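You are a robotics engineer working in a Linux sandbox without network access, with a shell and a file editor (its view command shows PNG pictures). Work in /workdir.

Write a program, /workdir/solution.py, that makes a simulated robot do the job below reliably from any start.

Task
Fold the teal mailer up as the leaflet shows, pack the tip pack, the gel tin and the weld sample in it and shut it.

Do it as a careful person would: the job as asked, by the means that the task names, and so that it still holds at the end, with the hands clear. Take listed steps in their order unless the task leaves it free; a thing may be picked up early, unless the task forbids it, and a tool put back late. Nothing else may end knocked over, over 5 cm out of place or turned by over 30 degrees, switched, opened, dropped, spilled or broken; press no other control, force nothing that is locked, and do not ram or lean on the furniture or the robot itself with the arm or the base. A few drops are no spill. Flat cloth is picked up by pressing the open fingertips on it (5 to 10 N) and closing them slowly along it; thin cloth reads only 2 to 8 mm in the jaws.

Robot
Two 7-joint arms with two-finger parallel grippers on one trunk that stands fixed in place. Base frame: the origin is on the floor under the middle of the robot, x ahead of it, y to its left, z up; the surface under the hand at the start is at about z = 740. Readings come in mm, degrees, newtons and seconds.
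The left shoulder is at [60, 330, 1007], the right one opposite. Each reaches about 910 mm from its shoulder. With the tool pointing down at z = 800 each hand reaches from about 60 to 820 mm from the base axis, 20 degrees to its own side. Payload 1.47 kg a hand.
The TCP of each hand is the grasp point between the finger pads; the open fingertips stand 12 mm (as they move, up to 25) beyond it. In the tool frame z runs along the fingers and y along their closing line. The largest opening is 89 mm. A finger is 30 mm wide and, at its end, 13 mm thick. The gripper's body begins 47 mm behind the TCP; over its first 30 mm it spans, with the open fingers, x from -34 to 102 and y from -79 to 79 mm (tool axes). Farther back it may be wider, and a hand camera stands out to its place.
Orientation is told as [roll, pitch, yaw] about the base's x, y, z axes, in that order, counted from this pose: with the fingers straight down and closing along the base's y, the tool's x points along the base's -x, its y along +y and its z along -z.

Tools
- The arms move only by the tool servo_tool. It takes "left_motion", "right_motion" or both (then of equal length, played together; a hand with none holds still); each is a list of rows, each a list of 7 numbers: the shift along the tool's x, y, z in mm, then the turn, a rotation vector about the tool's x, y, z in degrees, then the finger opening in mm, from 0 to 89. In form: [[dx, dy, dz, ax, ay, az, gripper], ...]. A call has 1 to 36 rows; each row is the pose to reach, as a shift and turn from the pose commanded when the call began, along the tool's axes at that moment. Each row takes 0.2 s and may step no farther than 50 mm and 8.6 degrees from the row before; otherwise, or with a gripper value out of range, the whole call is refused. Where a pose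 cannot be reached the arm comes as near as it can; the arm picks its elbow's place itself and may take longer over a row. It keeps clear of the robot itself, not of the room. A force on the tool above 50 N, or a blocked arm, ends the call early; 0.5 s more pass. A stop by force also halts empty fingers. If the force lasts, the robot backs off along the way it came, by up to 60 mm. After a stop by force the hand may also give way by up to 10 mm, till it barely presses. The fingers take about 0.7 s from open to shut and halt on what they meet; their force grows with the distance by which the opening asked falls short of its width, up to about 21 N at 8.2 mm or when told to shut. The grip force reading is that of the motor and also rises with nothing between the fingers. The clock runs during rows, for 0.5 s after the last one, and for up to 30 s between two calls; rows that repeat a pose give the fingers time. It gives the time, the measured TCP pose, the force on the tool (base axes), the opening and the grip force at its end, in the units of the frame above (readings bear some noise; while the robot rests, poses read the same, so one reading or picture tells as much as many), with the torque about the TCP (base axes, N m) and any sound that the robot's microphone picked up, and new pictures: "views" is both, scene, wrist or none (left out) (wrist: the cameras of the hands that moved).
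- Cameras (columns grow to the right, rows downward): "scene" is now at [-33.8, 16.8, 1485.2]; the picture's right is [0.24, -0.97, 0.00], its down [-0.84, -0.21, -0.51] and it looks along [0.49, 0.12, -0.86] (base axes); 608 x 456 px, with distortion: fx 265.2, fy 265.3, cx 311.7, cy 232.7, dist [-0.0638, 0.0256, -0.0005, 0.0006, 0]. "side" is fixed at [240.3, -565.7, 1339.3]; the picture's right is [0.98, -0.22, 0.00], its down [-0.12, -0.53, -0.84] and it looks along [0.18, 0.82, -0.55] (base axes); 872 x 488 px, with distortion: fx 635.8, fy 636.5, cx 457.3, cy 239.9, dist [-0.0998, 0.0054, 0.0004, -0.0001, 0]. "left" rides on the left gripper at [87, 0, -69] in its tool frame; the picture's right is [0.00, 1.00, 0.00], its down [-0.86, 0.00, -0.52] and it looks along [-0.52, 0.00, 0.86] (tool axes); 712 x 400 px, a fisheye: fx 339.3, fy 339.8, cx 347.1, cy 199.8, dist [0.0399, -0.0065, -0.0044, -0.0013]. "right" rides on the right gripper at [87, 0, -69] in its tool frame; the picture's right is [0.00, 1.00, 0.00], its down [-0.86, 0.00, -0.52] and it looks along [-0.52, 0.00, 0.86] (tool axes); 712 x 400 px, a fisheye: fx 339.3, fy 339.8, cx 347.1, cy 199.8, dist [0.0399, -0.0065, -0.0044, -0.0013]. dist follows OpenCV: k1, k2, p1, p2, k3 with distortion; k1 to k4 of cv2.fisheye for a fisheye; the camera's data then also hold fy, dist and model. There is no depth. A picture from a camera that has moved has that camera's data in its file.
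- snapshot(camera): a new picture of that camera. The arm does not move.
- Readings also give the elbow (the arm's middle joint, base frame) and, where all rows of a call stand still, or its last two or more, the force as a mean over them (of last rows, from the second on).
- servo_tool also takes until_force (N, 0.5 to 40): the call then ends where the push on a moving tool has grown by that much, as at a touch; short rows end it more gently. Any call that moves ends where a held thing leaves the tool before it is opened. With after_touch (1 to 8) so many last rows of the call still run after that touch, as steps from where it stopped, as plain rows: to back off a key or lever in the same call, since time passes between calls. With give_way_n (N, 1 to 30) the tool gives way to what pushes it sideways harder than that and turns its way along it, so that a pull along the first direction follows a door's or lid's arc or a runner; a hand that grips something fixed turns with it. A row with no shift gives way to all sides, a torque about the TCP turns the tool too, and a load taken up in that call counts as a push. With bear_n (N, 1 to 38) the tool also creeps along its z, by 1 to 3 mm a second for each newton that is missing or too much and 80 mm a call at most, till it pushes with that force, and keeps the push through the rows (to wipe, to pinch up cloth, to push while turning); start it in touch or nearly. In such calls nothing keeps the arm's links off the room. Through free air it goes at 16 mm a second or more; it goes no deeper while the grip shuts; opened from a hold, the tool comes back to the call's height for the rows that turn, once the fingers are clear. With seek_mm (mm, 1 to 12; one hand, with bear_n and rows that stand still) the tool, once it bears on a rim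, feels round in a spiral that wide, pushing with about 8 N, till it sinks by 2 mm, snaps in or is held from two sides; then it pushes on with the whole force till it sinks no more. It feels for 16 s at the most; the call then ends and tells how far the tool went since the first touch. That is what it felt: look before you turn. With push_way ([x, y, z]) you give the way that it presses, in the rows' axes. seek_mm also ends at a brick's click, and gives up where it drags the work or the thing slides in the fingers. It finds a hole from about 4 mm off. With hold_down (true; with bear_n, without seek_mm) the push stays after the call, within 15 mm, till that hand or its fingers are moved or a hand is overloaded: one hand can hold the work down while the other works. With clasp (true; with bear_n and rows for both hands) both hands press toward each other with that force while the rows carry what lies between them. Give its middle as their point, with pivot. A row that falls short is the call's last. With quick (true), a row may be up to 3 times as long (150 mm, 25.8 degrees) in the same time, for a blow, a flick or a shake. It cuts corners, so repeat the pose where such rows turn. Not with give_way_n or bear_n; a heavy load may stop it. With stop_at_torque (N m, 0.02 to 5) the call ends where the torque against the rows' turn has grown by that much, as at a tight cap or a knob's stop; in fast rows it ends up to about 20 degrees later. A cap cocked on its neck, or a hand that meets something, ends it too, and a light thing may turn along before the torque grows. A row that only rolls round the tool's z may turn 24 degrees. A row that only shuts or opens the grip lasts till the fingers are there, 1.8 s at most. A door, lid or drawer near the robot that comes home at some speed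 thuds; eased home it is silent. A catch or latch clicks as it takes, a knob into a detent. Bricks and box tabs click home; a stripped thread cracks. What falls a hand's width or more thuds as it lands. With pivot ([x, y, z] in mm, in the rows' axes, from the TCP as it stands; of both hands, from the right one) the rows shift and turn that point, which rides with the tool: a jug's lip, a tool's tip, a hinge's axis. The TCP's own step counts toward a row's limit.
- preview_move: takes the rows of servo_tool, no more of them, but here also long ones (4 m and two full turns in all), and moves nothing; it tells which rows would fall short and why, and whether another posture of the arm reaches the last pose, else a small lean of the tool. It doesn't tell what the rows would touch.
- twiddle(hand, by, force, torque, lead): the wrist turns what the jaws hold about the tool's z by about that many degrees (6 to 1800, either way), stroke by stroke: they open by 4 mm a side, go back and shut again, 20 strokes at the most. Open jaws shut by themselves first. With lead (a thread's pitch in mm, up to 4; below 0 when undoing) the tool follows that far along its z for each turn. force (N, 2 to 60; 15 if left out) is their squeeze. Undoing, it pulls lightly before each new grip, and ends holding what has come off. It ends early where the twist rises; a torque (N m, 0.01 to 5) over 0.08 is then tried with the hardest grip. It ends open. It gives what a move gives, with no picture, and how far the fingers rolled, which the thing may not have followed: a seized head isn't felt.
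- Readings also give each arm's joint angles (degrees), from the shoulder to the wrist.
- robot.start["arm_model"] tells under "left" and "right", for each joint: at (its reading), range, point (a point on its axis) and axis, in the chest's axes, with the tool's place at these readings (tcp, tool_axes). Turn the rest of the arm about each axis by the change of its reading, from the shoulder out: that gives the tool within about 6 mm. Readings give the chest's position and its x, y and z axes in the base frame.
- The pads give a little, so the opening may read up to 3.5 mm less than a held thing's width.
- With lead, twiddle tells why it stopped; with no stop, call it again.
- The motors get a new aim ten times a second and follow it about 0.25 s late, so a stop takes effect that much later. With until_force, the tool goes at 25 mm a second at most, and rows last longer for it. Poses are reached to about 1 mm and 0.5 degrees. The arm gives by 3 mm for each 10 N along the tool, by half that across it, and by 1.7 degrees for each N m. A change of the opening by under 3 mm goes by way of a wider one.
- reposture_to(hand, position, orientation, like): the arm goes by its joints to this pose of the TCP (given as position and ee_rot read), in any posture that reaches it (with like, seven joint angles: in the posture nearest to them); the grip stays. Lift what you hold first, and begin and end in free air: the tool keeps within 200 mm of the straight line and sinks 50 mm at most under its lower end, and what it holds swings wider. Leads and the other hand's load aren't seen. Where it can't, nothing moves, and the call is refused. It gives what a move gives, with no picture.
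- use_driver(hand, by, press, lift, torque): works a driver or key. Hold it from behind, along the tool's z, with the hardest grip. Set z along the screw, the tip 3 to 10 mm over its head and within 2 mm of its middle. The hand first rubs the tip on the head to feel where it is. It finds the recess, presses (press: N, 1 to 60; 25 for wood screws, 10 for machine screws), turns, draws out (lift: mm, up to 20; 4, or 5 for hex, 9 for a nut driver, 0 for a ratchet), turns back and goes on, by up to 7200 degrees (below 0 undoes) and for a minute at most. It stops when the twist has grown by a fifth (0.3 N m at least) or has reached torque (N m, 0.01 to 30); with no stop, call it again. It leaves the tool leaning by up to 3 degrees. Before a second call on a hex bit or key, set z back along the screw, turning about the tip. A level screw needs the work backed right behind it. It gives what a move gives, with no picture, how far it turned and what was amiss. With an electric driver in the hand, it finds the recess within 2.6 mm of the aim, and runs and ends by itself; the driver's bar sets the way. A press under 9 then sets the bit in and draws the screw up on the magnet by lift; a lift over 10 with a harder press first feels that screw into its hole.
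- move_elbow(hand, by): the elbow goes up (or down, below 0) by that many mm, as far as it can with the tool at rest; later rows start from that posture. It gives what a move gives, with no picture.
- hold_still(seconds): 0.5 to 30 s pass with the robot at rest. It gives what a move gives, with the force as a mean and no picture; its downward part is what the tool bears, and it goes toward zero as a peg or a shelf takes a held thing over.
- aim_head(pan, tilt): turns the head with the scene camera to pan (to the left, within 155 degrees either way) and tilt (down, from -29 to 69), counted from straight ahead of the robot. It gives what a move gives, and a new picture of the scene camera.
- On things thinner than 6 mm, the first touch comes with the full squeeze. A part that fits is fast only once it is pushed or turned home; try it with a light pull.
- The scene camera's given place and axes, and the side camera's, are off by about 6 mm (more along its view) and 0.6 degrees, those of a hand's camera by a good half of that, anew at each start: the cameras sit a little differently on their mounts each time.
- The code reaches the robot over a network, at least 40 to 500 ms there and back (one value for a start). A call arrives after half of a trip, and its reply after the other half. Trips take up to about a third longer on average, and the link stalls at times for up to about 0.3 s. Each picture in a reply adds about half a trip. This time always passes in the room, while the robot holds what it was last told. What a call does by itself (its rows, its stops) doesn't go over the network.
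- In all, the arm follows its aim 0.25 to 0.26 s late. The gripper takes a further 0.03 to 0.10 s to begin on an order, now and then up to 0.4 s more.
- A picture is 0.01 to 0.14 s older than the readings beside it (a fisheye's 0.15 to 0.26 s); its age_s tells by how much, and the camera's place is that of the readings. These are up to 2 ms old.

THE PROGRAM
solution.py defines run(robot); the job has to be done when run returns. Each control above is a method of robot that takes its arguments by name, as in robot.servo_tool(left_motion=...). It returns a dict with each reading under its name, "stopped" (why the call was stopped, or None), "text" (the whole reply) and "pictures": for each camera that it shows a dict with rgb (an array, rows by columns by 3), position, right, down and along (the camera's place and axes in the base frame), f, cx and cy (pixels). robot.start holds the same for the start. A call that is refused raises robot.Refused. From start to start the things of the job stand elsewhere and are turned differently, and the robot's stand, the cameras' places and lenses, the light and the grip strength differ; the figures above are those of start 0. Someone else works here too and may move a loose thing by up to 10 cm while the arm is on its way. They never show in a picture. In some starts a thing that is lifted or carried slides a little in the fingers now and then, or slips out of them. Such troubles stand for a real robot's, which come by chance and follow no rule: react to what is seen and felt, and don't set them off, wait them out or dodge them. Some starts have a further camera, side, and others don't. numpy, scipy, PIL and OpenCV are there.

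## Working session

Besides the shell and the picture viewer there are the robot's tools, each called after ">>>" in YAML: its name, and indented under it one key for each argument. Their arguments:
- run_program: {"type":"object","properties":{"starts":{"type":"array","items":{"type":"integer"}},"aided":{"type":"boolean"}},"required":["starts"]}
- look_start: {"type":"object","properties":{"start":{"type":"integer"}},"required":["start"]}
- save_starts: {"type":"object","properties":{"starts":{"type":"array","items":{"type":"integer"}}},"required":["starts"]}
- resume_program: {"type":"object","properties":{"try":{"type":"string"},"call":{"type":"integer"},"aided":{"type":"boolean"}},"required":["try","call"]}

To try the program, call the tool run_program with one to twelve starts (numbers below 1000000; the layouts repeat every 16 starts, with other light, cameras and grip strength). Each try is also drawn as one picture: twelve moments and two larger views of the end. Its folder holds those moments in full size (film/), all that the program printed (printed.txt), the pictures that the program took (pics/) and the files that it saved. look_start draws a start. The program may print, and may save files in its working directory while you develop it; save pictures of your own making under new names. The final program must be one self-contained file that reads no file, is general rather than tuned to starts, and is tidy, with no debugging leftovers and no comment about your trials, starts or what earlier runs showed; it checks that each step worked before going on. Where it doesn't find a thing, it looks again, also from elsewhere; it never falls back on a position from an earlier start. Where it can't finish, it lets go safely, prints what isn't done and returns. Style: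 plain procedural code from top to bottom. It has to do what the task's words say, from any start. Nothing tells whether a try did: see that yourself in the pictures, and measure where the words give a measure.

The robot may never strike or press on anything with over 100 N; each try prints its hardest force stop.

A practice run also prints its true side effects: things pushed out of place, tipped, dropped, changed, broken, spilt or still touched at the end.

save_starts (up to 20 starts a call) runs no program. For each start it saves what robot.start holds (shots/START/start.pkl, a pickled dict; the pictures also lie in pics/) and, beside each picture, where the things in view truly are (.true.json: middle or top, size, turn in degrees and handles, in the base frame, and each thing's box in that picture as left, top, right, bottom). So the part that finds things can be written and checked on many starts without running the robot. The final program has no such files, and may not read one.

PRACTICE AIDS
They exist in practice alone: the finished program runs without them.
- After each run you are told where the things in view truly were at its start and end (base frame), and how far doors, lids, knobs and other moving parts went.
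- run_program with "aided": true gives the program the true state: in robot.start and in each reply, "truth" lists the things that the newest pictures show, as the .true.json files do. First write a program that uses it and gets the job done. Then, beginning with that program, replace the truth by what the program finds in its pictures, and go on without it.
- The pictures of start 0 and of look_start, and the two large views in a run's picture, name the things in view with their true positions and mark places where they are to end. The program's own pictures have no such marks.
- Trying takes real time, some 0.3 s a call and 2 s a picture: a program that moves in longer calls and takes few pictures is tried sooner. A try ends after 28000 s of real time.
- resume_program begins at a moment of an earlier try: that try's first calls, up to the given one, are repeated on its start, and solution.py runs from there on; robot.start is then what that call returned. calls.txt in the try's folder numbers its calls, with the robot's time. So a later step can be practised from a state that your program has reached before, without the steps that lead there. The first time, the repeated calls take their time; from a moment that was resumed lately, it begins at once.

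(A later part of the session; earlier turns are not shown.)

>>> run_program:
  starts: [160,161,162,163,164,165,166,167,168,169,170,171]
  aided: false

```text
start 160: the program ran to its end; ended at 1307 s after 727 calls; force stops 0; side effects: none; picture: runs/076_start160/film.png
truly, at the start (base frame, mm): teal mailer middle [403.0, 234.0, 741.0], turned -86.0 degrees; tip pack middle [325.0, -50.0, 748.0], turned 165.0 degrees; teal mailer inside top [407.0, 234.0, 743.0], turned -86.0 degrees; gel tin middle [529.0, 3.0, 749.0], turned -124.0 degrees; weld sample middle [588.0, -79.0, 749.0], turned 147.0 degrees; teal mailer right inner wall middle [416.0, 48.0, 741.0], turned to -0.0 degrees (shut 90.0, open 0.0); teal mailer right wall top middle [414.0, 79.0, 741.0], turned to -0.0 degrees (shut 90.0, open 0.0); teal mailer right outer wall middle [412.0, 111.0, 741.0], turned to -0.0 degrees (shut 90.0, open 0.0); teal mailer right back ear middle [490.0, 127.0, 741.0], turned to 0.0 degrees (shut 90.0, open 0.0); teal mailer left back ear middle [473.0, 351.0, 741.0], turned to 0.0 degrees (shut 90.0, open 0.0); teal mailer left lid wing middle [555.0, 348.0, 741.0], turned to 0.0 degrees (shut 90.0, open 0.0); teal mailer right front ear middle [332.0, 116.0, 741.0], turned to -0.0 degrees (shut 90.0, open 0.0); teal mailer left inner wall middle [389.0, 419.0, 741.0], turned to -0.0 degrees (shut 90.0, open 0.0); teal mailer left wall top middle [392.0, 388.0, 741.0], turned to -0.0 degrees (shut 90.0, open 0.0); teal mailer left outer wall middle [394.0, 356.0, 741.0], turned to -0.0 degrees (shut 90.0, open 0.0); teal mailer right lid wing middle [570.0, 142.0, 741.0], turned to 0.0 degrees (shut 90.0, open 0.0)
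truly, at the end (base frame, mm): teal mailer middle [383.0, 246.0, 741.0], turned -104.0 degrees; tip pack middle [396.0, 287.0, 751.0], turned 165.0 degrees; teal mailer inside top [387.0, 245.0, 743.0], turned -104.0 degrees; gel tin middle [376.0, 202.0, 752.0], turned -59.0 degrees; weld sample middle [385.0, 247.0, 752.0], turned 165.0 degrees; teal mailer left wall top middle [406.0, 333.0, 800.0], turned to 77.9 degrees (shut 90.0, open 0.0); practice torch middle [416.0, 670.0, 801.0], turned -90.0 degrees; teal mailer left front ear middle [376.0, 341.0, 771.0], turned to 89.4 degrees (shut 90.0, open 0.0); teal mailer left lid wing middle [404.0, 324.0, 776.0], turned to 91.9 degrees (shut 90.0, open 0.0); teal mailer left outer wall middle [406.0, 336.0, 771.0], turned to 89.6 degrees (shut 90.0, open 0.0); teal mailer left inner wall middle [405.0, 329.0, 773.0], turned to 101.3 degrees (shut 90.0, open 0.0); teal mailer left back ear middle [433.0, 326.0, 769.0], turned to 89.5 degrees (shut 90.0, open 0.0); teal mailer lid middle [384.0, 246.0, 797.0], turned to 91.3 degrees (shut 90.0, open 0.0); teal mailer front wall middle [331.0, 259.0, 770.0], turned to 86.0 degrees (shut 90.0, open 0.0); teal mailer tuck flap middle [336.0, 258.0, 769.0], turned to 88.1 degrees (shut 90.0, open 0.0); teal mailer back wall middle [433.0, 233.0, 771.0], turned to 91.3 degrees (shut 90.0, open 0.0)
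truly, parts that move: teal mailer right inner wall turns from 90 (shut) to 0 (open) degrees: -0 at the start, -8.1 to 115.5 on the way, 99.7 at the end; teal mailer right wall top turns from 90 (shut) to 0 (open) degrees: -0 at the start, -0.4 to 91.9 on the way, 79.5 at the end; teal mailer right outer wall turns from 90 (shut) to 0 (open) degrees: -0 at the start, -0.1 to 90.5 on the way, 89.6 at the end; teal mailer right back ear turns from 90 (shut) to 0 (open) degrees: 0 at the start, -19 to 145.6 on the way, 89.5 at the end; teal mailer left back ear turns from 90 (shut) to 0 (open) degrees: 0 at the start, -19 to 144.6 on the way, 89.5 at the end; teal mailer left lid wing turns from 90 (shut) to 0 (open) degrees: 0 at the start, 0 to 163.5 on the way, 91.9 at the end; teal mailer right front ear turns from 90 (shut) to 0 (open) degrees: -0 at the start, -27.9 to 149.5 on the way, 89.4 at the end; teal mailer left inner wall turns from 90 (shut) to 0 (open) degrees: -0 at the start, -7 to 117.6 on the way, 101.3 at the end
The mailer is folded, packed and shut.

start 161: the program ran to its end; ended at 1315 s after 793 calls; force stops 0; side effects: none; picture: runs/076_start161/film.png
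truly, at the start (base frame, mm): teal mailer middle [438.0, 93.0, 741.0], turned -6.0 degrees; tip pack middle [375.0, -129.0, 748.0], turned 112.0 degrees; teal mailer inside top [438.0, 97.0, 743.0], turned -6.0 degrees; gel tin middle [412.0, -229.0, 749.0], turned -172.0 degrees; weld sample middle [469.0, -102.0, 749.0], turned 88.0 degrees; teal mailer back wall middle [446.0, 174.0, 741.0], turned to -0.0 degrees (shut 90.0, open 0.0); teal mailer right back ear middle [558.0, 161.0, 741.0], turned to 0.0 degrees (shut 90.0, open 0.0); teal mailer lid middle [454.0, 252.0, 741.0], turned to -0.0 degrees (shut 90.0, open 0.0); teal mailer left back ear middle [334.0, 184.0, 741.0], turned to 0.0 degrees (shut 90.0, open 0.0); teal mailer front wall middle [430.0, 14.0, 741.0], turned to 0.0 degrees (shut 90.0, open 0.0); teal mailer right outer wall middle [560.0, 81.0, 741.0], turned to -0.0 degrees (shut 90.0, open 0.0); teal mailer left outer wall middle [316.0, 106.0, 741.0], turned to -0.0 degrees (shut 90.0, open 0.0); teal mailer right lid wing middle [557.0, 242.0, 741.0], turned to 0.0 degrees (shut 90.0, open 0.0); teal mailer left lid wing middle [352.0, 263.0, 741.0], turned to 0.0 degrees (shut 90.0, open 0.0); teal mailer right wall top middle [592.0, 78.0, 741.0], turned to -0.0 degrees (shut 90.0, open 0.0); teal mailer left wall top middle [284.0, 109.0, 741.0], turned to -0.0 degrees (shut 90.0, open 0.0)
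truly, at the end (base frame, mm): teal mailer middle [377.0, 237.0, 741.0], turned -117.0 degrees; tip pack middle [398.0, 276.0, 751.0], turned 153.0 degrees; teal mailer inside top [381.0, 235.0, 743.0], turned -117.0 degrees; gel tin middle [357.0, 195.0, 752.0], turned -108.0 degrees; weld sample middle [377.0, 238.0, 752.0], turned 152.0 degrees; practice torch middle [366.0, 570.0, 801.0], turned -90.0 degrees; teal mailer left wall top middle [419.0, 318.0, 800.0], turned to 79.2 degrees (shut 90.0, open 0.0); teal mailer left front ear middle [391.0, 332.0, 771.0], turned to 89.4 degrees (shut 90.0, open 0.0); teal mailer left lid wing middle [416.0, 310.0, 776.0], turned to 90.0 degrees (shut 90.0, open 0.0); teal mailer left outer wall middle [420.0, 320.0, 771.0], turned to 89.6 degrees (shut 90.0, open 0.0); teal mailer left inner wall middle [417.0, 314.0, 773.0], turned to 100.0 degrees (shut 90.0, open 0.0); teal mailer left back ear middle [444.0, 305.0, 769.0], turned to 89.5 degrees (shut 90.0, open 0.0); teal mailer lid middle [378.0, 237.0, 797.0], turned to 91.3 degrees (shut 90.0, open 0.0); teal mailer front wall middle [330.0, 262.0, 770.0], turned to 85.9 degrees (shut 90.0, open 0.0); teal mailer tuck flap middle [334.0, 260.0, 769.0], turned to 88.1 degrees (shut 90.0, open 0.0); teal mailer back wall middle [423.0, 214.0, 771.0], turned to 91.3 degrees (shut 90.0, open 0.0)
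truly, parts that move: teal mailer back wall turns from 90 (shut) to 0 (open) degrees: -0 at the start, -0.1 to 146.6 on the way, 91.3 at the end; teal mailer right back ear turns from 90 (shut) to 0 (open) degrees: 0 at the start, -23.8 to 144.9 on the way, 89.5 at the end; teal mailer lid turns from 90 (shut) to 0 (open) degrees: -0 at the start, -3.3 to 91.3 on the way, 91.3 at the end; teal mailer left back ear turns from 90 (shut) to 0 (open) degrees: 0 at the start, -23.8 to 145.4 on the way, 89.5 at the end; teal mailer front wall turns from 90 (shut) to 0 (open) degrees: 0 at the start, 0 to 148.1 on the way, 85.9 at the end; teal mailer right outer wall turns from 90 (shut) to 0 (open) degrees: -0 at the start, -0.2 to 90.5 on the way, 89.5 at the end; teal mailer left outer wall turns from 90 (shut) to 0 (open) degrees: -0 at the start, -0.1 to 90.6 on the way, 89.6 at the end; teal mailer right lid wing turns from 90 (shut) to 0 (open) degrees: 0 at the start, 0 to 160.7 on the way, 90.5 at the end
The mailer is folded, packed and shut.

start 162: the program ran to its end; ended at 1331 s after 749 calls; force stops 0; side effects: none; picture: runs/076_start162/film.png
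truly, at the start (base frame, mm): teal mailer middle [339.0, 164.0, 741.0], turned -103.0 degrees; tip pack middle [440.0, -152.0, 748.0], turned 7.0 degrees; teal mailer inside top [343.0, 163.0, 743.0], turned -103.0 degrees; gel tin middle [531.0, -38.0, 749.0], turned 91.0 degrees; weld sample middle [264.0, -149.0, 749.0], turned 100.0 degrees; teal mailer left back ear middle [441.0, 256.0, 741.0], turned to 0.0 degrees (shut 90.0, open 0.0); teal mailer left outer wall middle [366.0, 283.0, 741.0], turned to -0.0 degrees (shut 90.0, open 0.0); teal mailer left wall top middle [373.0, 315.0, 741.0], turned to -0.0 degrees (shut 90.0, open 0.0); teal mailer left lid wing middle [518.0, 229.0, 741.0], turned to 0.0 degrees (shut 90.0, open 0.0); teal mailer left inner wall middle [380.0, 345.0, 741.0], turned to -0.0 degrees (shut 90.0, open 0.0); teal mailer back wall middle [418.0, 146.0, 741.0], turned to -0.0 degrees (shut 90.0, open 0.0); teal mailer left front ear middle [287.0, 291.0, 741.0], turned to -0.0 degrees (shut 90.0, open 0.0); teal mailer lid middle [495.0, 129.0, 741.0], turned to -0.0 degrees (shut 90.0, open 0.0); teal mailer front wall middle [261.0, 181.0, 741.0], turned to 0.0 degrees (shut 90.0, open 0.0); teal mailer tuck flap middle [568.0, 112.0, 741.0], turned to -0.0 degrees (shut 90.0, open 0.0); teal mailer right back ear middle [392.0, 37.0, 741.0], turned to 0.0 degrees (shut 90.0, open 0.0)
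truly, at the end (base frame, mm): teal mailer middle [384.0, 248.0, 741.0], turned -106.0 degrees; tip pack middle [393.0, 292.0, 751.0], turned 163.0 degrees; teal mailer inside top [388.0, 247.0, 743.0], turned -106.0 degrees; gel tin middle [376.0, 204.0, 752.0], turned 156.0 degrees; weld sample middle [388.0, 248.0, 752.0], turned 164.0 degrees; teal mailer left wall top middle [408.0, 335.0, 800.0], turned to 79.5 degrees (shut 90.0, open 0.0); practice torch middle [366.0, 620.0, 801.0], turned -90.0 degrees; teal mailer left lid wing middle [407.0, 327.0, 776.0], turned to 90.2 degrees (shut 90.0, open 0.0); teal mailer left front ear middle [379.0, 343.0, 770.0], turned to 89.4 degrees (shut 90.0, open 0.0); teal mailer left outer wall middle [409.0, 338.0, 771.0], turned to 89.6 degrees (shut 90.0, open 0.0); teal mailer left inner wall middle [407.0, 332.0, 773.0], turned to 99.7 degrees (shut 90.0, open 0.0); teal mailer left back ear middle [436.0, 328.0, 769.0], turned to 89.5 degrees (shut 90.0, open 0.0); teal mailer lid middle [384.0, 248.0, 797.0], turned to 91.3 degrees (shut 90.0, open 0.0); teal mailer front wall middle [333.0, 262.0, 770.0], turned to 87.7 degrees (shut 90.0, open 0.0); teal mailer tuck flap middle [337.0, 261.0, 769.0], turned to 88.2 degrees (shut 90.0, open 0.0); teal mailer back wall middle [433.0, 235.0, 771.0], turned to 91.3 degrees (shut 90.0, open 0.0)
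truly, parts that move: teal mailer left back ear turns from 90 (shut) to 0 (open) degrees: 0 at the start, -24.9 to 145.2 on the way, 89.5 at the end; teal mailer left outer wall turns from 90 (shut) to 0 (open) degrees: -0 at the start, -0.1 to 90.8 on the way, 89.6 at the end; teal mailer left wall top turns from 90 (shut) to 0 (open) degrees: -0 at the start, -0.4 to 89.6 on the way, 79.5 at the end; teal mailer left lid wing turns from 90 (shut) to 0 (open) degrees: 0 at the start, 0 to 160.1 on the way, 90.2 at the end; teal mailer left inner wall turns from 90 (shut) to 0 (open) degrees: -0 at the start, -7.1 to 113.9 on the way, 99.7 at the end; teal mailer back wall turns from 90 (shut) to 0 (open) degrees: -0 at the start, -0 to 146.9 on the way, 91.3 at the end; teal mailer left front ear turns from 90 (shut) to 0 (open) degrees: -0 at the start, -44.5 to 154.3 on the way, 89.4 at the end; teal mailer lid turns from 90 (shut) to 0 (open) degrees: -0 at the start, -2.6 to 91.3 on the way, 91.3 at the end
The mailer is folded, packed and shut.

start 163: the program ran to its end; ended at 1387 s after 774 calls; force stops 0; side effects: none; picture: runs/076_start163/film.png
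truly, at the start (base frame, mm): teal mailer middle [418.0, 141.0, 741.0], turned -127.0 degrees; tip pack middle [567.0, -114.0, 748.0], turned -78.0 degrees; teal mailer inside top [422.0, 139.0, 743.0], turned -127.0 degrees; gel tin middle [341.0, -183.0, 749.0], turned 98.0 degrees; weld sample middle [468.0, -142.0, 749.0], turned -24.0 degrees; teal mailer right lid wing middle [483.0, -38.0, 741.0], turned to 0.0 degrees (shut 90.0, open 0.0); teal mailer front wall middle [355.0, 190.0, 741.0], turned to 0.0 degrees (shut 90.0, open 0.0); teal mailer left outer wall middle [493.0, 239.0, 741.0], turned to -0.0 degrees (shut 90.0, open 0.0); teal mailer left front ear middle [424.0, 279.0, 741.0], turned to -0.0 degrees (shut 90.0, open 0.0); teal mailer right back ear middle [413.0, 4.0, 741.0], turned to 0.0 degrees (shut 90.0, open 0.0); teal mailer back wall middle [483.0, 92.0, 741.0], turned to -0.0 degrees (shut 90.0, open 0.0); teal mailer left wall top middle [513.0, 264.0, 741.0], turned to -0.0 degrees (shut 90.0, open 0.0); teal mailer left back ear middle [550.0, 183.0, 741.0], turned to 0.0 degrees (shut 90.0, open 0.0); teal mailer left inner wall middle [532.0, 289.0, 741.0], turned to -0.0 degrees (shut 90.0, open 0.0); teal mailer right inner wall middle [305.0, -7.0, 741.0], turned to -0.0 degrees (shut 90.0, open 0.0); teal mailer right front ear middle [287.0, 100.0, 741.0], turned to -0.0 degrees (shut 90.0, open 0.0)
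truly, at the end (base frame, mm): teal mailer middle [421.0, 260.0, 741.0], turned -101.0 degrees; tip pack middle [433.0, 304.0, 751.0], turned -12.0 degrees; teal mailer inside top [425.0, 259.0, 743.0], turned -101.0 degrees; gel tin middle [418.0, 221.0, 752.0], turned 159.0 degrees; weld sample middle [426.0, 264.0, 752.0], turned -12.0 degrees; teal mailer left wall top middle [439.0, 348.0, 800.0], turned to 77.9 degrees (shut 90.0, open 0.0); practice torch middle [466.0, 620.0, 801.0], turned -90.0 degrees; teal mailer left front ear middle [409.0, 354.0, 770.0], turned to 89.4 degrees (shut 90.0, open 0.0); teal mailer left lid wing middle [438.0, 340.0, 776.0], turned to 90.1 degrees (shut 90.0, open 0.0); teal mailer left outer wall middle [440.0, 352.0, 771.0], turned to 89.6 degrees (shut 90.0, open 0.0); teal mailer left inner wall middle [438.0, 345.0, 773.0], turned to 101.2 degrees (shut 90.0, open 0.0); teal mailer left back ear middle [467.0, 343.0, 769.0], turned to 89.5 degrees (shut 90.0, open 0.0); teal mailer lid middle [421.0, 260.0, 797.0], turned to 91.3 degrees (shut 90.0, open 0.0); teal mailer front wall middle [369.0, 271.0, 770.0], turned to 86.3 degrees (shut 90.0, open 0.0); teal mailer tuck flap middle [373.0, 270.0, 769.0], turned to 88.1 degrees (shut 90.0, open 0.0); teal mailer back wall middle [471.0, 250.0, 771.0], turned to 91.3 degrees (shut 90.0, open 0.0)
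truly, parts that move: teal mailer right lid wing turns from 90 (shut) to 0 (open) degrees: 0 at the start, 0 to 160.6 on the way, 90.7 at the end; teal mailer front wall turns from 90 (shut) to 0 (open) degrees: 0 at the start, 0 to 147.1 on the way, 86.3 at the end; teal mailer left outer wall turns from 90 (shut) to 0 (open) degrees: -0 at the start, -0.1 to 90.5 on the way, 89.6 at the end; teal mailer left front ear turns from 90 (shut) to 0 (open) degrees: -0 at the start, -28.1 to 154.9 on the way, 89.4 at the end; teal mailer right back ear turns from 90 (shut) to 0 (open) degrees: 0 at the start, -23.8 to 144.4 on the way, 89.5 at the end; teal mailer back wall turns from 90 (shut) to 0 (open) degrees: -0 at the start, -0 to 146.6 on the way, 91.3 at the end; teal mailer left wall top turns from 90 (shut) to 0 (open) degrees: -0 at the start, -0 to 88.4 on the way, 77.9 at the end; teal mailer left back ear turns from 90 (shut) to 0 (open) degrees: 0 at the start, -23.8 to 143.6 on the way, 89.5 at the end
Trouble with packing the gel tin: the gel tin has moved.
The mailer is folded, packed and shut.

start 164: the program ran to its end; ended at 1250 s after 742 calls; force stops 0; side effects: none; picture: runs/076_start164/film.png
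truly, at the start (base frame, mm): teal mailer middle [413.0, 117.0, 741.0], turned -61.0 degrees; tip pack middle [434.0, -178.0, 748.0], turned 100.0 degrees; teal mailer inside top [416.0, 119.0, 743.0], turned -61.0 degrees; gel tin middle [403.0, -300.0, 749.0], turned -118.0 degrees; weld sample middle [608.0, -246.0, 749.0], turned -131.0 degrees; teal mailer back wall middle [483.0, 157.0, 741.0], turned to -0.0 degrees (shut 90.0, open 0.0); teal mailer right back ear middle [537.0, 58.0, 741.0], turned to 0.0 degrees (shut 90.0, open 0.0); teal mailer right outer wall middle [473.0, 10.0, 741.0], turned to -0.0 degrees (shut 90.0, open 0.0); teal mailer front wall middle [343.0, 78.0, 741.0], turned to 0.0 degrees (shut 90.0, open 0.0); teal mailer right wall top middle [489.0, -18.0, 741.0], turned to -0.0 degrees (shut 90.0, open 0.0); teal mailer lid middle [552.0, 196.0, 741.0], turned to -0.0 degrees (shut 90.0, open 0.0); teal mailer right front ear middle [399.0, -20.0, 741.0], turned to -0.0 degrees (shut 90.0, open 0.0); teal mailer left back ear middle [426.0, 254.0, 741.0], turned to 0.0 degrees (shut 90.0, open 0.0); teal mailer left outer wall middle [353.0, 224.0, 741.0], turned to -0.0 degrees (shut 90.0, open 0.0); teal mailer right lid wing middle [603.0, 106.0, 741.0], turned to 0.0 degrees (shut 90.0, open 0.0); teal mailer right inner wall middle [504.0, -45.0, 741.0], turned to -0.0 degrees (shut 90.0, open 0.0)
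truly, at the end (base frame, mm): teal mailer middle [414.0, 216.0, 741.0], turned -109.0 degrees; tip pack middle [431.0, 257.0, 751.0], turned 160.0 degrees; teal mailer inside top [418.0, 214.0, 743.0], turned -109.0 degrees; gel tin middle [409.0, 173.0, 752.0], turned -31.0 degrees; weld sample middle [415.0, 218.0, 752.0], turned -21.0 degrees; practice torch middle [417.0, 520.0, 801.0], turned -90.0 degrees; teal mailer left wall top middle [444.0, 301.0, 800.0], turned to 78.7 degrees (shut 90.0, open 0.0); teal mailer left front ear middle [415.0, 311.0, 770.0], turned to 89.4 degrees (shut 90.0, open 0.0); teal mailer left outer wall middle [445.0, 304.0, 771.0], turned to 89.6 degrees (shut 90.0, open 0.0); teal mailer left lid wing middle [442.0, 292.0, 776.0], turned to 91.1 degrees (shut 90.0, open 0.0); teal mailer left inner wall middle [443.0, 297.0, 773.0], turned to 100.5 degrees (shut 90.0, open 0.0); teal mailer left back ear middle [471.0, 291.0, 769.0], turned to 89.5 degrees (shut 90.0, open 0.0); teal mailer lid middle [415.0, 216.0, 797.0], turned to 91.3 degrees (shut 90.0, open 0.0); teal mailer front wall middle [364.0, 233.0, 770.0], turned to 86.4 degrees (shut 90.0, open 0.0); teal mailer tuck flap middle [368.0, 232.0, 769.0], turned to 88.1 degrees (shut 90.0, open 0.0); teal mailer back wall middle [462.0, 199.0, 771.0], turned to 91.3 degrees (shut 90.0, open 0.0)
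truly, parts that move: teal mailer back wall turns from 90 (shut) to 0 (open) degrees: -0 at the start, -0 to 146.8 on the way, 91.3 at the end; teal mailer right back ear turns from 90 (shut) to 0 (open) degrees: 0 at the start, -24.5 to 145 on the way, 89.5 at the end; teal mailer right outer wall turns from 90 (shut) to 0 (open) degrees: -0 at the start, -0.8 to 90.5 on the way, 89.6 at the end; teal mailer front wall turns from 90 (shut) to 0 (open) degrees: 0 at the start, 0 to 148.7 on the way, 86.4 at the end; teal mailer right wall top turns from 90 (shut) to 0 (open) degrees: -0 at the start, -1.5 to 92.2 on the way, 80.3 at the end; teal mailer lid turns from 90 (shut) to 0 (open) degrees: -0 at the start, -2.8 to 91.3 on the way, 91.3 at the end; teal mailer right front ear turns from 90 (shut) to 0 (open) degrees: -0 at the start, -35.2 to 147.3 on the way, 89.4 at the end; teal mailer left back ear turns from 90 (shut) to 0 (open) degrees: 0 at the start, -24.5 to 146.3 on the way, 89.5 at the end
The mailer is folded, packed and shut.

start 165: the program ran to its end; ended at 1561 s after 769 calls; force stops 0; side effects: none; picture: runs/076_start165/film.png
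truly, at the start (base frame, mm): teal mailer middle [478.0, 233.0, 741.0], turned -109.0 degrees; tip pack middle [380.0, -85.0, 748.0], turned 45.0 degrees; teal mailer inside top [482.0, 232.0, 743.0], turned -109.0 degrees; gel tin middle [481.0, -25.0, 749.0], turned -89.0 degrees; weld sample middle [571.0, -97.0, 749.0], turned -123.0 degrees; teal mailer front wall middle [402.0, 258.0, 741.0], turned to 0.0 degrees (shut 90.0, open 0.0); teal mailer right front ear middle [367.0, 151.0, 741.0], turned to -0.0 degrees (shut 90.0, open 0.0); teal mailer right inner wall middle [419.0, 56.0, 741.0], turned to -0.0 degrees (shut 90.0, open 0.0); teal mailer right outer wall middle [439.0, 117.0, 741.0], turned to -0.0 degrees (shut 90.0, open 0.0); teal mailer left front ear middle [439.0, 365.0, 741.0], turned to -0.0 degrees (shut 90.0, open 0.0); teal mailer right wall top middle [429.0, 86.0, 741.0], turned to -0.0 degrees (shut 90.0, open 0.0); teal mailer back wall middle [554.0, 207.0, 741.0], turned to -0.0 degrees (shut 90.0, open 0.0); teal mailer left outer wall middle [517.0, 349.0, 741.0], turned to -0.0 degrees (shut 90.0, open 0.0); teal mailer right back ear middle [517.0, 101.0, 741.0], turned to 0.0 degrees (shut 90.0, open 0.0); teal mailer left wall top middle [527.0, 380.0, 741.0], turned to -0.0 degrees (shut 90.0, open 0.0); teal mailer right lid wing middle [597.0, 84.0, 741.0], turned to 0.0 degrees (shut 90.0, open 0.0)
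truly, at the end (base frame, mm): teal mailer middle [430.0, 214.0, 741.0], turned -112.0 degrees; tip pack middle [445.0, 255.0, 751.0], turned 156.0 degrees; teal mailer inside top [433.0, 213.0, 743.0], turned -112.0 degrees; gel tin middle [411.0, 177.0, 752.0], turned 97.0 degrees; weld sample middle [429.0, 215.0, 752.0], turned -22.0 degrees; teal mailer left wall top middle [463.0, 298.0, 800.0], turned to 81.1 degrees (shut 90.0, open 0.0); practice torch middle [467.0, 670.0, 801.0], turned -90.0 degrees; teal mailer left front ear middle [433.0, 310.0, 771.0], turned to 89.4 degrees (shut 90.0, open 0.0); teal mailer left outer wall middle [464.0, 301.0, 771.0], turned to 89.6 degrees (shut 90.0, open 0.0); teal mailer left lid wing middle [460.0, 290.0, 776.0], turned to 92.0 degrees (shut 90.0, open 0.0); teal mailer left inner wall middle [461.0, 295.0, 772.0], turned to 98.1 degrees (shut 90.0, open 0.0); teal mailer left back ear middle [489.0, 288.0, 769.0], turned to 89.5 degrees (shut 90.0, open 0.0); teal mailer lid middle [430.0, 214.0, 797.0], turned to 91.3 degrees (shut 90.0, open 0.0); teal mailer front wall middle [379.0, 234.0, 770.0], turned to 85.4 degrees (shut 90.0, open 0.0); teal mailer tuck flap middle [384.0, 232.0, 769.0], turned to 88.1 degrees (shut 90.0, open 0.0); teal mailer back wall middle [477.0, 196.0, 771.0], turned to 91.3 degrees (shut 90.0, open 0.0)
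truly, parts that move: teal mailer front wall turns from 90 (shut) to 0 (open) degrees: 0 at the start, 0 to 147 on the way, 85.4 at the end; teal mailer right front ear turns from 90 (shut) to 0 (open) degrees: -0 at the start, -27.9 to 147.6 on the way, 89.4 at the end; teal mailer right inner wall turns from 90 (shut) to 0 (open) degrees: -0 at the start, -7.2 to 110.7 on the way, 92.7 at the end; teal mailer right outer wall turns from 90 (shut) to 0 (open) degrees: -0 at the start, -0.1 to 90.6 on the way, 89.5 at the end; teal mailer left front ear turns from 90 (shut) to 0 (open) degrees: -0 at the start, -27.9 to 150.4 on the way, 89.4 at the end; teal mailer right wall top turns from 90 (shut) to 0 (open) degrees: -0 at the start, -0.6 to 96.8 on the way, 86.6 at the end; teal mailer back wall turns from 90 (shut) to 0 (open) degrees: -0 at the start, -0 to 146.8 on the way, 91.3 at the end; teal mailer left outer wall turns from 90 (shut) to 0 (open) degrees: -0 at the start, -0.1 to 90.5 on the way, 89.6 at the end
Trouble with packing the weld sample: the weld sample is not in the fingers.
The mailer is folded, packed and shut.

start 166: the program ran to its end; ended at 1275 s after 754 calls; force stops 0; side effects: none; picture: runs/076_start166/film.png
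truly, at the start (base frame, mm): teal mailer middle [356.0, 191.0, 741.0], turned -87.0 degrees; tip pack middle [318.0, -100.0, 748.0], turned 40.0 degrees; teal mailer inside top [360.0, 192.0, 743.0], turned -87.0 degrees; gel tin middle [546.0, 7.0, 749.0], turned -179.0 degrees; weld sample middle [474.0, -100.0, 749.0], turned 172.0 degrees; teal mailer right inner wall middle [365.0, 5.0, 741.0], turned to -0.0 degrees (shut 90.0, open 0.0); teal mailer left outer wall middle [349.0, 314.0, 741.0], turned to -0.0 degrees (shut 90.0, open 0.0); teal mailer right wall top middle [364.0, 37.0, 741.0], turned to -0.0 degrees (shut 90.0, open 0.0); teal mailer left back ear middle [429.0, 308.0, 741.0], turned to 0.0 degrees (shut 90.0, open 0.0); teal mailer back wall middle [436.0, 196.0, 741.0], turned to -0.0 degrees (shut 90.0, open 0.0); teal mailer left wall top middle [348.0, 346.0, 741.0], turned to -0.0 degrees (shut 90.0, open 0.0); teal mailer right back ear middle [440.0, 83.0, 741.0], turned to 0.0 degrees (shut 90.0, open 0.0); teal mailer left front ear middle [271.0, 300.0, 741.0], turned to -0.0 degrees (shut 90.0, open 0.0); teal mailer left inner wall middle [346.0, 378.0, 741.0], turned to -0.0 degrees (shut 90.0, open 0.0); teal mailer right outer wall middle [362.0, 69.0, 741.0], turned to -0.0 degrees (shut 90.0, open 0.0); teal mailer front wall middle [275.0, 187.0, 741.0], turned to 0.0 degrees (shut 90.0, open 0.0)
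truly, at the end (base frame, mm): teal mailer middle [381.0, 275.0, 741.0], turned -102.0 degrees; tip pack middle [388.0, 319.0, 751.0], turned 167.0 degrees; teal mailer inside top [384.0, 274.0, 743.0], turned -102.0 degrees; gel tin middle [371.0, 231.0, 752.0], turned -111.0 degrees; weld sample middle [380.0, 276.0, 752.0], turned 168.0 degrees; teal mailer left wall top middle [399.0, 363.0, 800.0], turned to 78.1 degrees (shut 90.0, open 0.0); teal mailer left lid wing middle [398.0, 355.0, 776.0], turned to 91.4 degrees (shut 90.0, open 0.0); teal mailer left outer wall middle [400.0, 367.0, 771.0], turned to 89.6 degrees (shut 90.0, open 0.0); teal mailer left inner wall middle [398.0, 360.0, 773.0], turned to 101.1 degrees (shut 90.0, open 0.0); teal mailer left front ear middle [369.0, 370.0, 770.0], turned to 89.4 degrees (shut 90.0, open 0.0); teal mailer left back ear middle [427.0, 357.0, 769.0], turned to 89.5 degrees (shut 90.0, open 0.0); practice torch middle [417.0, 670.0, 801.0], turned -90.0 degrees; teal mailer lid middle [381.0, 275.0, 797.0], turned to 91.3 degrees (shut 90.0, open 0.0); teal mailer front wall middle [329.0, 286.0, 770.0], turned to 87.3 degrees (shut 90.0, open 0.0); teal mailer tuck flap middle [333.0, 285.0, 769.0], turned to 88.2 degrees (shut 90.0, open 0.0); teal mailer back wall middle [430.0, 265.0, 771.0], turned to 91.3 degrees (shut 90.0, open 0.0)
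truly, parts that move: teal mailer right inner wall turns from 90 (shut) to 0 (open) degrees: -0 at the start, -5.2 to 114.7 on the way, 96.9 at the end; teal mailer left outer wall turns from 90 (shut) to 0 (open) degrees: -0 at the start, -0.1 to 90.6 on the way, 89.6 at the end; teal mailer right wall top turns from 90 (shut) to 0 (open) degrees: -0 at the start, -0.5 to 91.8 on the way, 82.4 at the end; teal mailer left back ear turns from 90 (shut) to 0 (open) degrees: 0 at the start, -22.9 to 144.2 on the way, 89.5 at the end; teal mailer back wall turns from 90 (shut) to 0 (open) degrees: -0 at the start, -0 to 146.3 on the way, 91.3 at the end; teal mailer left wall top turns from 90 (shut) to 0 (open) degrees: -0 at the start, -0 to 88 on the way, 78.1 at the end; teal mailer right back ear turns from 90 (shut) to 0 (open) degrees: 0 at the start, -22.9 to 146.8 on the way, 89.5 at the end; teal mailer left front ear turns from 90 (shut) to 0 (open) degrees: -0 at the start, -37.8 to 152.5 on the way, 89.4 at the end
The mailer is folded, packed and shut.

start 167: the program ran to its end; ended at 737 s after 381 calls; force stops 0; side effects: none; picture: runs/076_start167/film.png
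truly, at the start (base frame, mm): teal mailer middle [548.0, 218.0, 741.0], turned 52.0 degrees; tip pack middle [649.0, -30.0, 748.0], turned -74.0 degrees; teal mailer inside top [545.0, 220.0, 743.0], turned 52.0 degrees; gel tin middle [398.0, -109.0, 749.0], turned -41.0 degrees; weld sample middle [563.0, -55.0, 749.0], turned -126.0 degrees; teal mailer back wall middle [485.0, 268.0, 741.0], turned to -0.0 degrees (shut 90.0, open 0.0); teal mailer lid middle [423.0, 317.0, 741.0], turned to -0.0 degrees (shut 90.0, open 0.0); teal mailer left back ear middle [416.0, 179.0, 741.0], turned to 0.0 degrees (shut 90.0, open 0.0); teal mailer left lid wing middle [359.0, 236.0, 741.0], turned to 0.0 degrees (shut 90.0, open 0.0); teal mailer tuck flap middle [364.0, 364.0, 741.0], turned to -0.0 degrees (shut 90.0, open 0.0); teal mailer right back ear middle [556.0, 355.0, 741.0], turned to 0.0 degrees (shut 90.0, open 0.0); teal mailer right lid wing middle [487.0, 398.0, 741.0], turned to 0.0 degrees (shut 90.0, open 0.0); teal mailer left outer wall middle [472.0, 122.0, 741.0], turned to -0.0 degrees (shut 90.0, open 0.0); teal mailer left wall top middle [452.0, 96.0, 741.0], turned to -0.0 degrees (shut 90.0, open 0.0); teal mailer right outer wall middle [624.0, 313.0, 741.0], turned to -0.0 degrees (shut 90.0, open 0.0); teal mailer front wall middle [611.0, 168.0, 741.0], turned to 0.0 degrees (shut 90.0, open 0.0)
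truly, at the end (base frame, mm): teal mailer middle [448.0, 205.0, 759.0], turned -110.0 degrees; tip pack middle [649.0, -30.0, 748.0], turned -74.0 degrees; teal mailer inside top [452.0, 204.0, 759.0], turned -110.0 degrees; gel tin middle [398.0, -109.0, 749.0], turned -41.0 degrees; weld sample middle [563.0, -55.0, 749.0], turned -126.0 degrees; teal mailer left front ear middle [442.0, 326.0, 805.0], turned to -16.4 degrees (shut 90.0, open 0.0); practice torch middle [467.0, 670.0, 801.0], turned -90.0 degrees; teal mailer left inner wall middle [511.0, 381.0, 759.0], turned to -0.0 degrees (shut 90.0, open 0.0); teal mailer left wall top middle [501.0, 351.0, 759.0], turned to 0.1 degrees (shut 90.0, open 0.0); teal mailer left outer wall middle [490.0, 321.0, 759.0], turned to 0.2 degrees (shut 90.0, open 0.0); teal mailer front wall middle [411.0, 219.0, 804.0], turned to 88.0 degrees (shut 90.0, open 0.0); teal mailer right inner wall middle [385.0, 30.0, 759.0], turned to -0.0 degrees (shut 90.0, open 0.0); teal mailer left back ear middle [558.0, 286.0, 742.0], turned to 0.1 degrees (shut 90.0, open 0.0); teal mailer right wall top middle [396.0, 60.0, 759.0], turned to 0.1 degrees (shut 90.0, open 0.0); teal mailer right front ear middle [367.0, 116.0, 805.0], turned to -16.4 degrees (shut 90.0, open 0.0); teal mailer right outer wall middle [407.0, 90.0, 759.0], turned to 0.1 degrees (shut 90.0, open 0.0)
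truly, parts that move: teal mailer back wall turns from 90 (shut) to 0 (open) degrees: -0 at the start, -0 to 49.5 on the way, 19.4 at the end; teal mailer lid turns from 90 (shut) to 0 (open) degrees: -0 at the start, -0 to 0.6 on the way, 0.2 at the end; teal mailer left back ear turns from 90 (shut) to 0 (open) degrees: 0 at the start, 0 to 0.2 on the way, 0.1 at the end; teal mailer left lid wing turns from 90 (shut) to 0 (open) degrees: 0 at the start, 0 to 0.5 on the way, 0.4 at the end; teal mailer tuck flap turns from 90 (shut) to 0 (open) degrees: -0 at the start, -0 to -0 on the way, 0 at the end; teal mailer right back ear turns from 90 (shut) to 0 (open) degrees: 0 at the start, 0 to 0.3 on the way, 0.3 at the end; teal mailer right lid wing turns from 90 (shut) to 0 (open) degrees: 0 at the start, 0 to 0.3 on the way, 0.3 at the end; teal mailer left outer wall turns from 90 (shut) to 0 (open) degrees: -0 at the start, -0 to 0.6 on the way, 0.2 at the end
Trouble with folding the back wall: the left hand cannot reach its place.
Trouble with folding the back wall: the left hand cannot reach its place.
Trouble with folding the back wall: the left hand cannot reach its place.
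Trouble with folding the back wall: the left hand cannot reach its place.
Trouble with folding the back wall: the left hand cannot reach its place.
Not done: folding the back wall, and whatever comes after it.

start 168: the program ran to its end; ended at 1274 s after 758 calls; force stops 0; side effects: none; picture: runs/076_start168/film.png
truly, at the start (base frame, mm): teal mailer middle [325.0, 281.0, 741.0], turned -91.0 degrees; tip pack middle [623.0, 97.0, 748.0], turned 41.0 degrees; teal mailer inside top [329.0, 281.0, 743.0], turned -91.0 degrees; gel tin middle [642.0, -60.0, 749.0], turned -180.0 degrees; weld sample middle [447.0, -34.0, 749.0], turned -133.0 degrees; teal mailer left lid wing middle [486.0, 382.0, 741.0], turned to 0.0 degrees (shut 90.0, open 0.0); teal mailer left back ear middle [405.0, 392.0, 741.0], turned to 0.0 degrees (shut 90.0, open 0.0); teal mailer left wall top middle [327.0, 435.0, 741.0], turned to -0.0 degrees (shut 90.0, open 0.0); teal mailer left inner wall middle [327.0, 467.0, 741.0], turned to -0.0 degrees (shut 90.0, open 0.0); practice torch middle [417.0, 670.0, 801.0], turned -90.0 degrees; teal mailer left outer wall middle [326.0, 403.0, 741.0], turned to -0.0 degrees (shut 90.0, open 0.0); teal mailer lid middle [484.0, 279.0, 741.0], turned to -0.0 degrees (shut 90.0, open 0.0); teal mailer back wall middle [405.0, 280.0, 741.0], turned to -0.0 degrees (shut 90.0, open 0.0); teal mailer tuck flap middle [559.0, 278.0, 741.0], turned to -0.0 degrees (shut 90.0, open 0.0); teal mailer left front ear middle [247.0, 394.0, 741.0], turned to -0.0 degrees (shut 90.0, open 0.0); teal mailer right inner wall middle [323.0, 94.0, 741.0], turned to 0.0 degrees (shut 90.0, open 0.0)
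truly, at the end (base frame, mm): teal mailer middle [377.0, 275.0, 741.0], turned -105.0 degrees; tip pack middle [383.0, 316.0, 751.0], turned 163.0 degrees; teal mailer inside top [381.0, 274.0, 743.0], turned -105.0 degrees; gel tin middle [361.0, 231.0, 752.0], turned -112.0 degrees; weld sample middle [373.0, 275.0, 752.0], turned -15.0 degrees; teal mailer left wall top middle [400.0, 362.0, 800.0], turned to 76.7 degrees (shut 90.0, open 0.0); teal mailer left lid wing middle [398.0, 353.0, 776.0], turned to 91.8 degrees (shut 90.0, open 0.0); teal mailer left outer wall middle [400.0, 365.0, 771.0], turned to 89.7 degrees (shut 90.0, open 0.0); teal mailer left inner wall middle [399.0, 358.0, 773.0], turned to 102.4 degrees (shut 90.0, open 0.0); teal mailer left front ear middle [370.0, 370.0, 770.0], turned to 89.4 degrees (shut 90.0, open 0.0); teal mailer left back ear middle [427.0, 355.0, 769.0], turned to 89.5 degrees (shut 90.0, open 0.0); practice torch middle [417.0, 670.0, 801.0], turned -90.0 degrees; teal mailer lid middle [377.0, 275.0, 797.0], turned to 91.3 degrees (shut 90.0, open 0.0); teal mailer front wall middle [326.0, 288.0, 770.0], turned to 87.0 degrees (shut 90.0, open 0.0); teal mailer tuck flap middle [329.0, 287.0, 769.0], turned to 88.2 degrees (shut 90.0, open 0.0); teal mailer back wall middle [426.0, 262.0, 771.0], turned to 91.3 degrees (shut 90.0, open 0.0)
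truly, parts that move: teal mailer left lid wing turns from 90 (shut) to 0 (open) degrees: 0 at the start, 0 to 163.4 on the way, 91.8 at the end; teal mailer left back ear turns from 90 (shut) to 0 (open) degrees: 0 at the start, -26 to 142.4 on the way, 89.5 at the end; teal mailer left wall top turns from 90 (shut) to 0 (open) degrees: -0 at the start, -0 to 85.4 on the way, 76.7 at the end; teal mailer left inner wall turns from 90 (shut) to 0 (open) degrees: -0 at the start, -7.1 to 116.8 on the way, 102.4 at the end; teal mailer left outer wall turns from 90 (shut) to 0 (open) degrees: -0 at the start, -0.1 to 90.6 on the way, 89.7 at the end; teal mailer lid turns from 90 (shut) to 0 (open) degrees: -0 at the start, -3.4 to 91.3 on the way, 91.3 at the end; teal mailer back wall turns from 90 (shut) to 0 (open) degrees: -0 at the start, -0 to 147.3 on the way, 91.3 at the end; teal mailer tuck flap turns from 90 (shut) to 0 (open) degrees: -0 at the start, -0.4 to 117.2 on the way, 88.2 at the end
Trouble with packing the tip pack: the tip pack is not in the fingers.
The mailer is folded, packed and shut.

start 169: the program ran to its end; ended at 1319 s after 806 calls; force stops 0; side effects: none; picture: runs/076_start169/film.png
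truly, at the start (base frame, mm): teal mailer middle [339.0, 279.0, 741.0], turned -72.0 degrees; tip pack middle [280.0, -48.0, 748.0], turned 10.0 degrees; teal mailer inside top [343.0, 280.0, 743.0], turned -72.0 degrees; gel tin middle [336.0, -122.0, 749.0], turned -141.0 degrees; weld sample middle [524.0, -73.0, 749.0], turned -49.0 degrees; teal mailer lid middle [491.0, 328.0, 741.0], turned to -0.0 degrees (shut 90.0, open 0.0); teal mailer back wall middle [416.0, 304.0, 741.0], turned to -0.0 degrees (shut 90.0, open 0.0); teal mailer right lid wing middle [523.0, 230.0, 741.0], turned to 0.0 degrees (shut 90.0, open 0.0); teal mailer tuck flap middle [562.0, 352.0, 741.0], turned to -0.0 degrees (shut 90.0, open 0.0); teal mailer right back ear middle [449.0, 196.0, 741.0], turned to 0.0 degrees (shut 90.0, open 0.0); teal mailer left lid wing middle [459.0, 426.0, 741.0], turned to 0.0 degrees (shut 90.0, open 0.0); teal mailer right inner wall middle [397.0, 102.0, 741.0], turned to -0.0 degrees (shut 90.0, open 0.0); teal mailer left back ear middle [379.0, 410.0, 741.0], turned to 0.0 degrees (shut 90.0, open 0.0); teal mailer right wall top middle [387.0, 131.0, 741.0], turned to -0.0 degrees (shut 90.0, open 0.0); teal mailer right outer wall middle [377.0, 162.0, 741.0], turned to -0.0 degrees (shut 90.0, open 0.0); teal mailer left outer wall middle [301.0, 395.0, 741.0], turned to -0.0 degrees (shut 90.0, open 0.0)
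truly, at the end (base frame, mm): teal mailer middle [373.0, 242.0, 741.0], turned -109.0 degrees; tip pack middle [388.0, 284.0, 751.0], turned -20.0 degrees; teal mailer inside top [377.0, 241.0, 743.0], turned -109.0 degrees; gel tin middle [361.0, 203.0, 752.0], turned -79.0 degrees; weld sample middle [375.0, 246.0, 752.0], turned -19.0 degrees; teal mailer left wall top middle [402.0, 328.0, 800.0], turned to 76.3 degrees (shut 90.0, open 0.0); teal mailer left front ear middle [372.0, 338.0, 771.0], turned to 89.4 degrees (shut 90.0, open 0.0); teal mailer left lid wing middle [400.0, 320.0, 776.0], turned to 90.6 degrees (shut 90.0, open 0.0); teal mailer left outer wall middle [403.0, 331.0, 771.0], turned to 89.7 degrees (shut 90.0, open 0.0); teal mailer left inner wall middle [401.0, 324.0, 773.0], turned to 102.8 degrees (shut 90.0, open 0.0); practice torch middle [367.0, 670.0, 801.0], turned -90.0 degrees; teal mailer left back ear middle [429.0, 319.0, 769.0], turned to 89.5 degrees (shut 90.0, open 0.0); teal mailer lid middle [373.0, 242.0, 797.0], turned to 91.3 degrees (shut 90.0, open 0.0); teal mailer front wall middle [322.0, 260.0, 770.0], turned to 85.0 degrees (shut 90.0, open 0.0); teal mailer tuck flap middle [327.0, 258.0, 769.0], turned to 88.1 degrees (shut 90.0, open 0.0); teal mailer back wall middle [421.0, 226.0, 771.0], turned to 91.3 degrees (shut 90.0, open 0.0)
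truly, parts that move: teal mailer lid turns from 90 (shut) to 0 (open) degrees: -0 at the start, -2.6 to 91.3 on the way, 91.3 at the end; teal mailer back wall turns from 90 (shut) to 0 (open) degrees: -0 at the start, -0 to 145.7 on the way, 91.3 at the end; teal mailer right lid wing turns from 90 (shut) to 0 (open) degrees: 0 at the start, 0 to 162.5 on the way, 91.9 at the end; teal mailer tuck flap turns from 90 (shut) to 0 (open) degrees: -0 at the start, -1.1 to 113.9 on the way, 88.1 at the end; teal mailer right back ear turns from 90 (shut) to 0 (open) degrees: 0 at the start, -21.6 to 147 on the way, 89.5 at the end; teal mailer left lid wing turns from 90 (shut) to 0 (open) degrees: 0 at the start, 0 to 160.5 on the way, 90.6 at the end; teal mailer right inner wall turns from 90 (shut) to 0 (open) degrees: -0 at the start, -5.1 to 112.6 on the way, 96.1 at the end; teal mailer left back ear turns from 90 (shut) to 0 (open) degrees: 0 at the start, -21.6 to 142.4 on the way, 89.5 at the end
Trouble with packing the gel tin: the gel tin is not in the fingers.
The mailer is folded, packed and shut.

start 170: the program ran to its end; ended at 716 s after 344 calls; force stops 0; side effects: none; picture: runs/076_start170/film.png
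truly, at the start (base frame, mm): teal mailer middle [325.0, 155.0, 741.0], turned -68.0 degrees; tip pack middle [324.0, -168.0, 748.0], turned 170.0 degrees; teal mailer inside top [329.0, 157.0, 743.0], turned -68.0 degrees; gel tin middle [426.0, -144.0, 749.0], turned 2.0 degrees; weld sample middle [534.0, -118.0, 749.0], turned -175.0 degrees; leaflet middle [720.0, 174.0, 873.0], turned -92.0 degrees; teal mailer tuck flap middle [543.0, 242.0, 741.0], turned to -0.0 degrees (shut 90.0, open 0.0); teal mailer lid middle [473.0, 214.0, 741.0], turned to -0.0 degrees (shut 90.0, open 0.0); teal mailer right lid wing middle [511.0, 119.0, 741.0], turned to 0.0 degrees (shut 90.0, open 0.0); teal mailer back wall middle [400.0, 185.0, 741.0], turned to -0.0 degrees (shut 90.0, open 0.0); teal mailer right back ear middle [440.0, 80.0, 741.0], turned to 0.0 degrees (shut 90.0, open 0.0); teal mailer left lid wing middle [435.0, 310.0, 741.0], turned to 0.0 degrees (shut 90.0, open 0.0); teal mailer left back ear middle [357.0, 289.0, 741.0], turned to 0.0 degrees (shut 90.0, open 0.0); teal mailer right outer wall middle [370.0, 41.0, 741.0], turned to -0.0 degrees (shut 90.0, open 0.0); teal mailer right wall top middle [382.0, 11.0, 741.0], turned to -0.0 degrees (shut 90.0, open 0.0); teal mailer right inner wall middle [394.0, -18.0, 741.0], turned to -0.0 degrees (shut 90.0, open 0.0)
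truly, at the end (base frame, mm): teal mailer middle [198.0, 226.0, 748.0], turned -94.0 degrees; tip pack middle [324.0, -168.0, 748.0], turned 170.0 degrees; teal mailer inside top [202.0, 225.0, 749.0], turned -94.0 degrees; gel tin middle [426.0, -144.0, 749.0], turned 2.0 degrees; weld sample middle [534.0, -118.0, 749.0], turned -175.0 degrees; practice torch middle [366.0, 570.0, 801.0], turned -90.0 degrees; teal mailer left lid wing middle [359.0, 317.0, 766.0], turned to 0.1 degrees (shut 90.0, open 0.0); teal mailer tuck flap middle [415.0, 209.0, 805.0], turned to 9.1 degrees (shut 90.0, open 0.0); teal mailer left back ear middle [285.0, 332.0, 742.0], turned to 0.9 degrees (shut 90.0, open 0.0); teal mailer left inner wall middle [213.0, 411.0, 749.0], turned to -0.1 degrees (shut 90.0, open 0.0); teal mailer left wall top middle [210.0, 380.0, 749.0], turned to 0.7 degrees (shut 90.0, open 0.0); teal mailer left outer wall middle [208.0, 348.0, 748.0], turned to 0.1 degrees (shut 90.0, open 0.0); teal mailer left front ear middle [158.0, 341.0, 783.0], turned to 2.7 degrees (shut 90.0, open 0.0); teal mailer lid middle [351.0, 214.0, 765.0], turned to 28.5 degrees (shut 90.0, open 0.0); teal mailer back wall middle [278.0, 219.0, 742.0], turned to 7.5 degrees (shut 90.0, open 0.0); torch run card middle [724.0, 635.0, 873.0], turned -90.0 degrees
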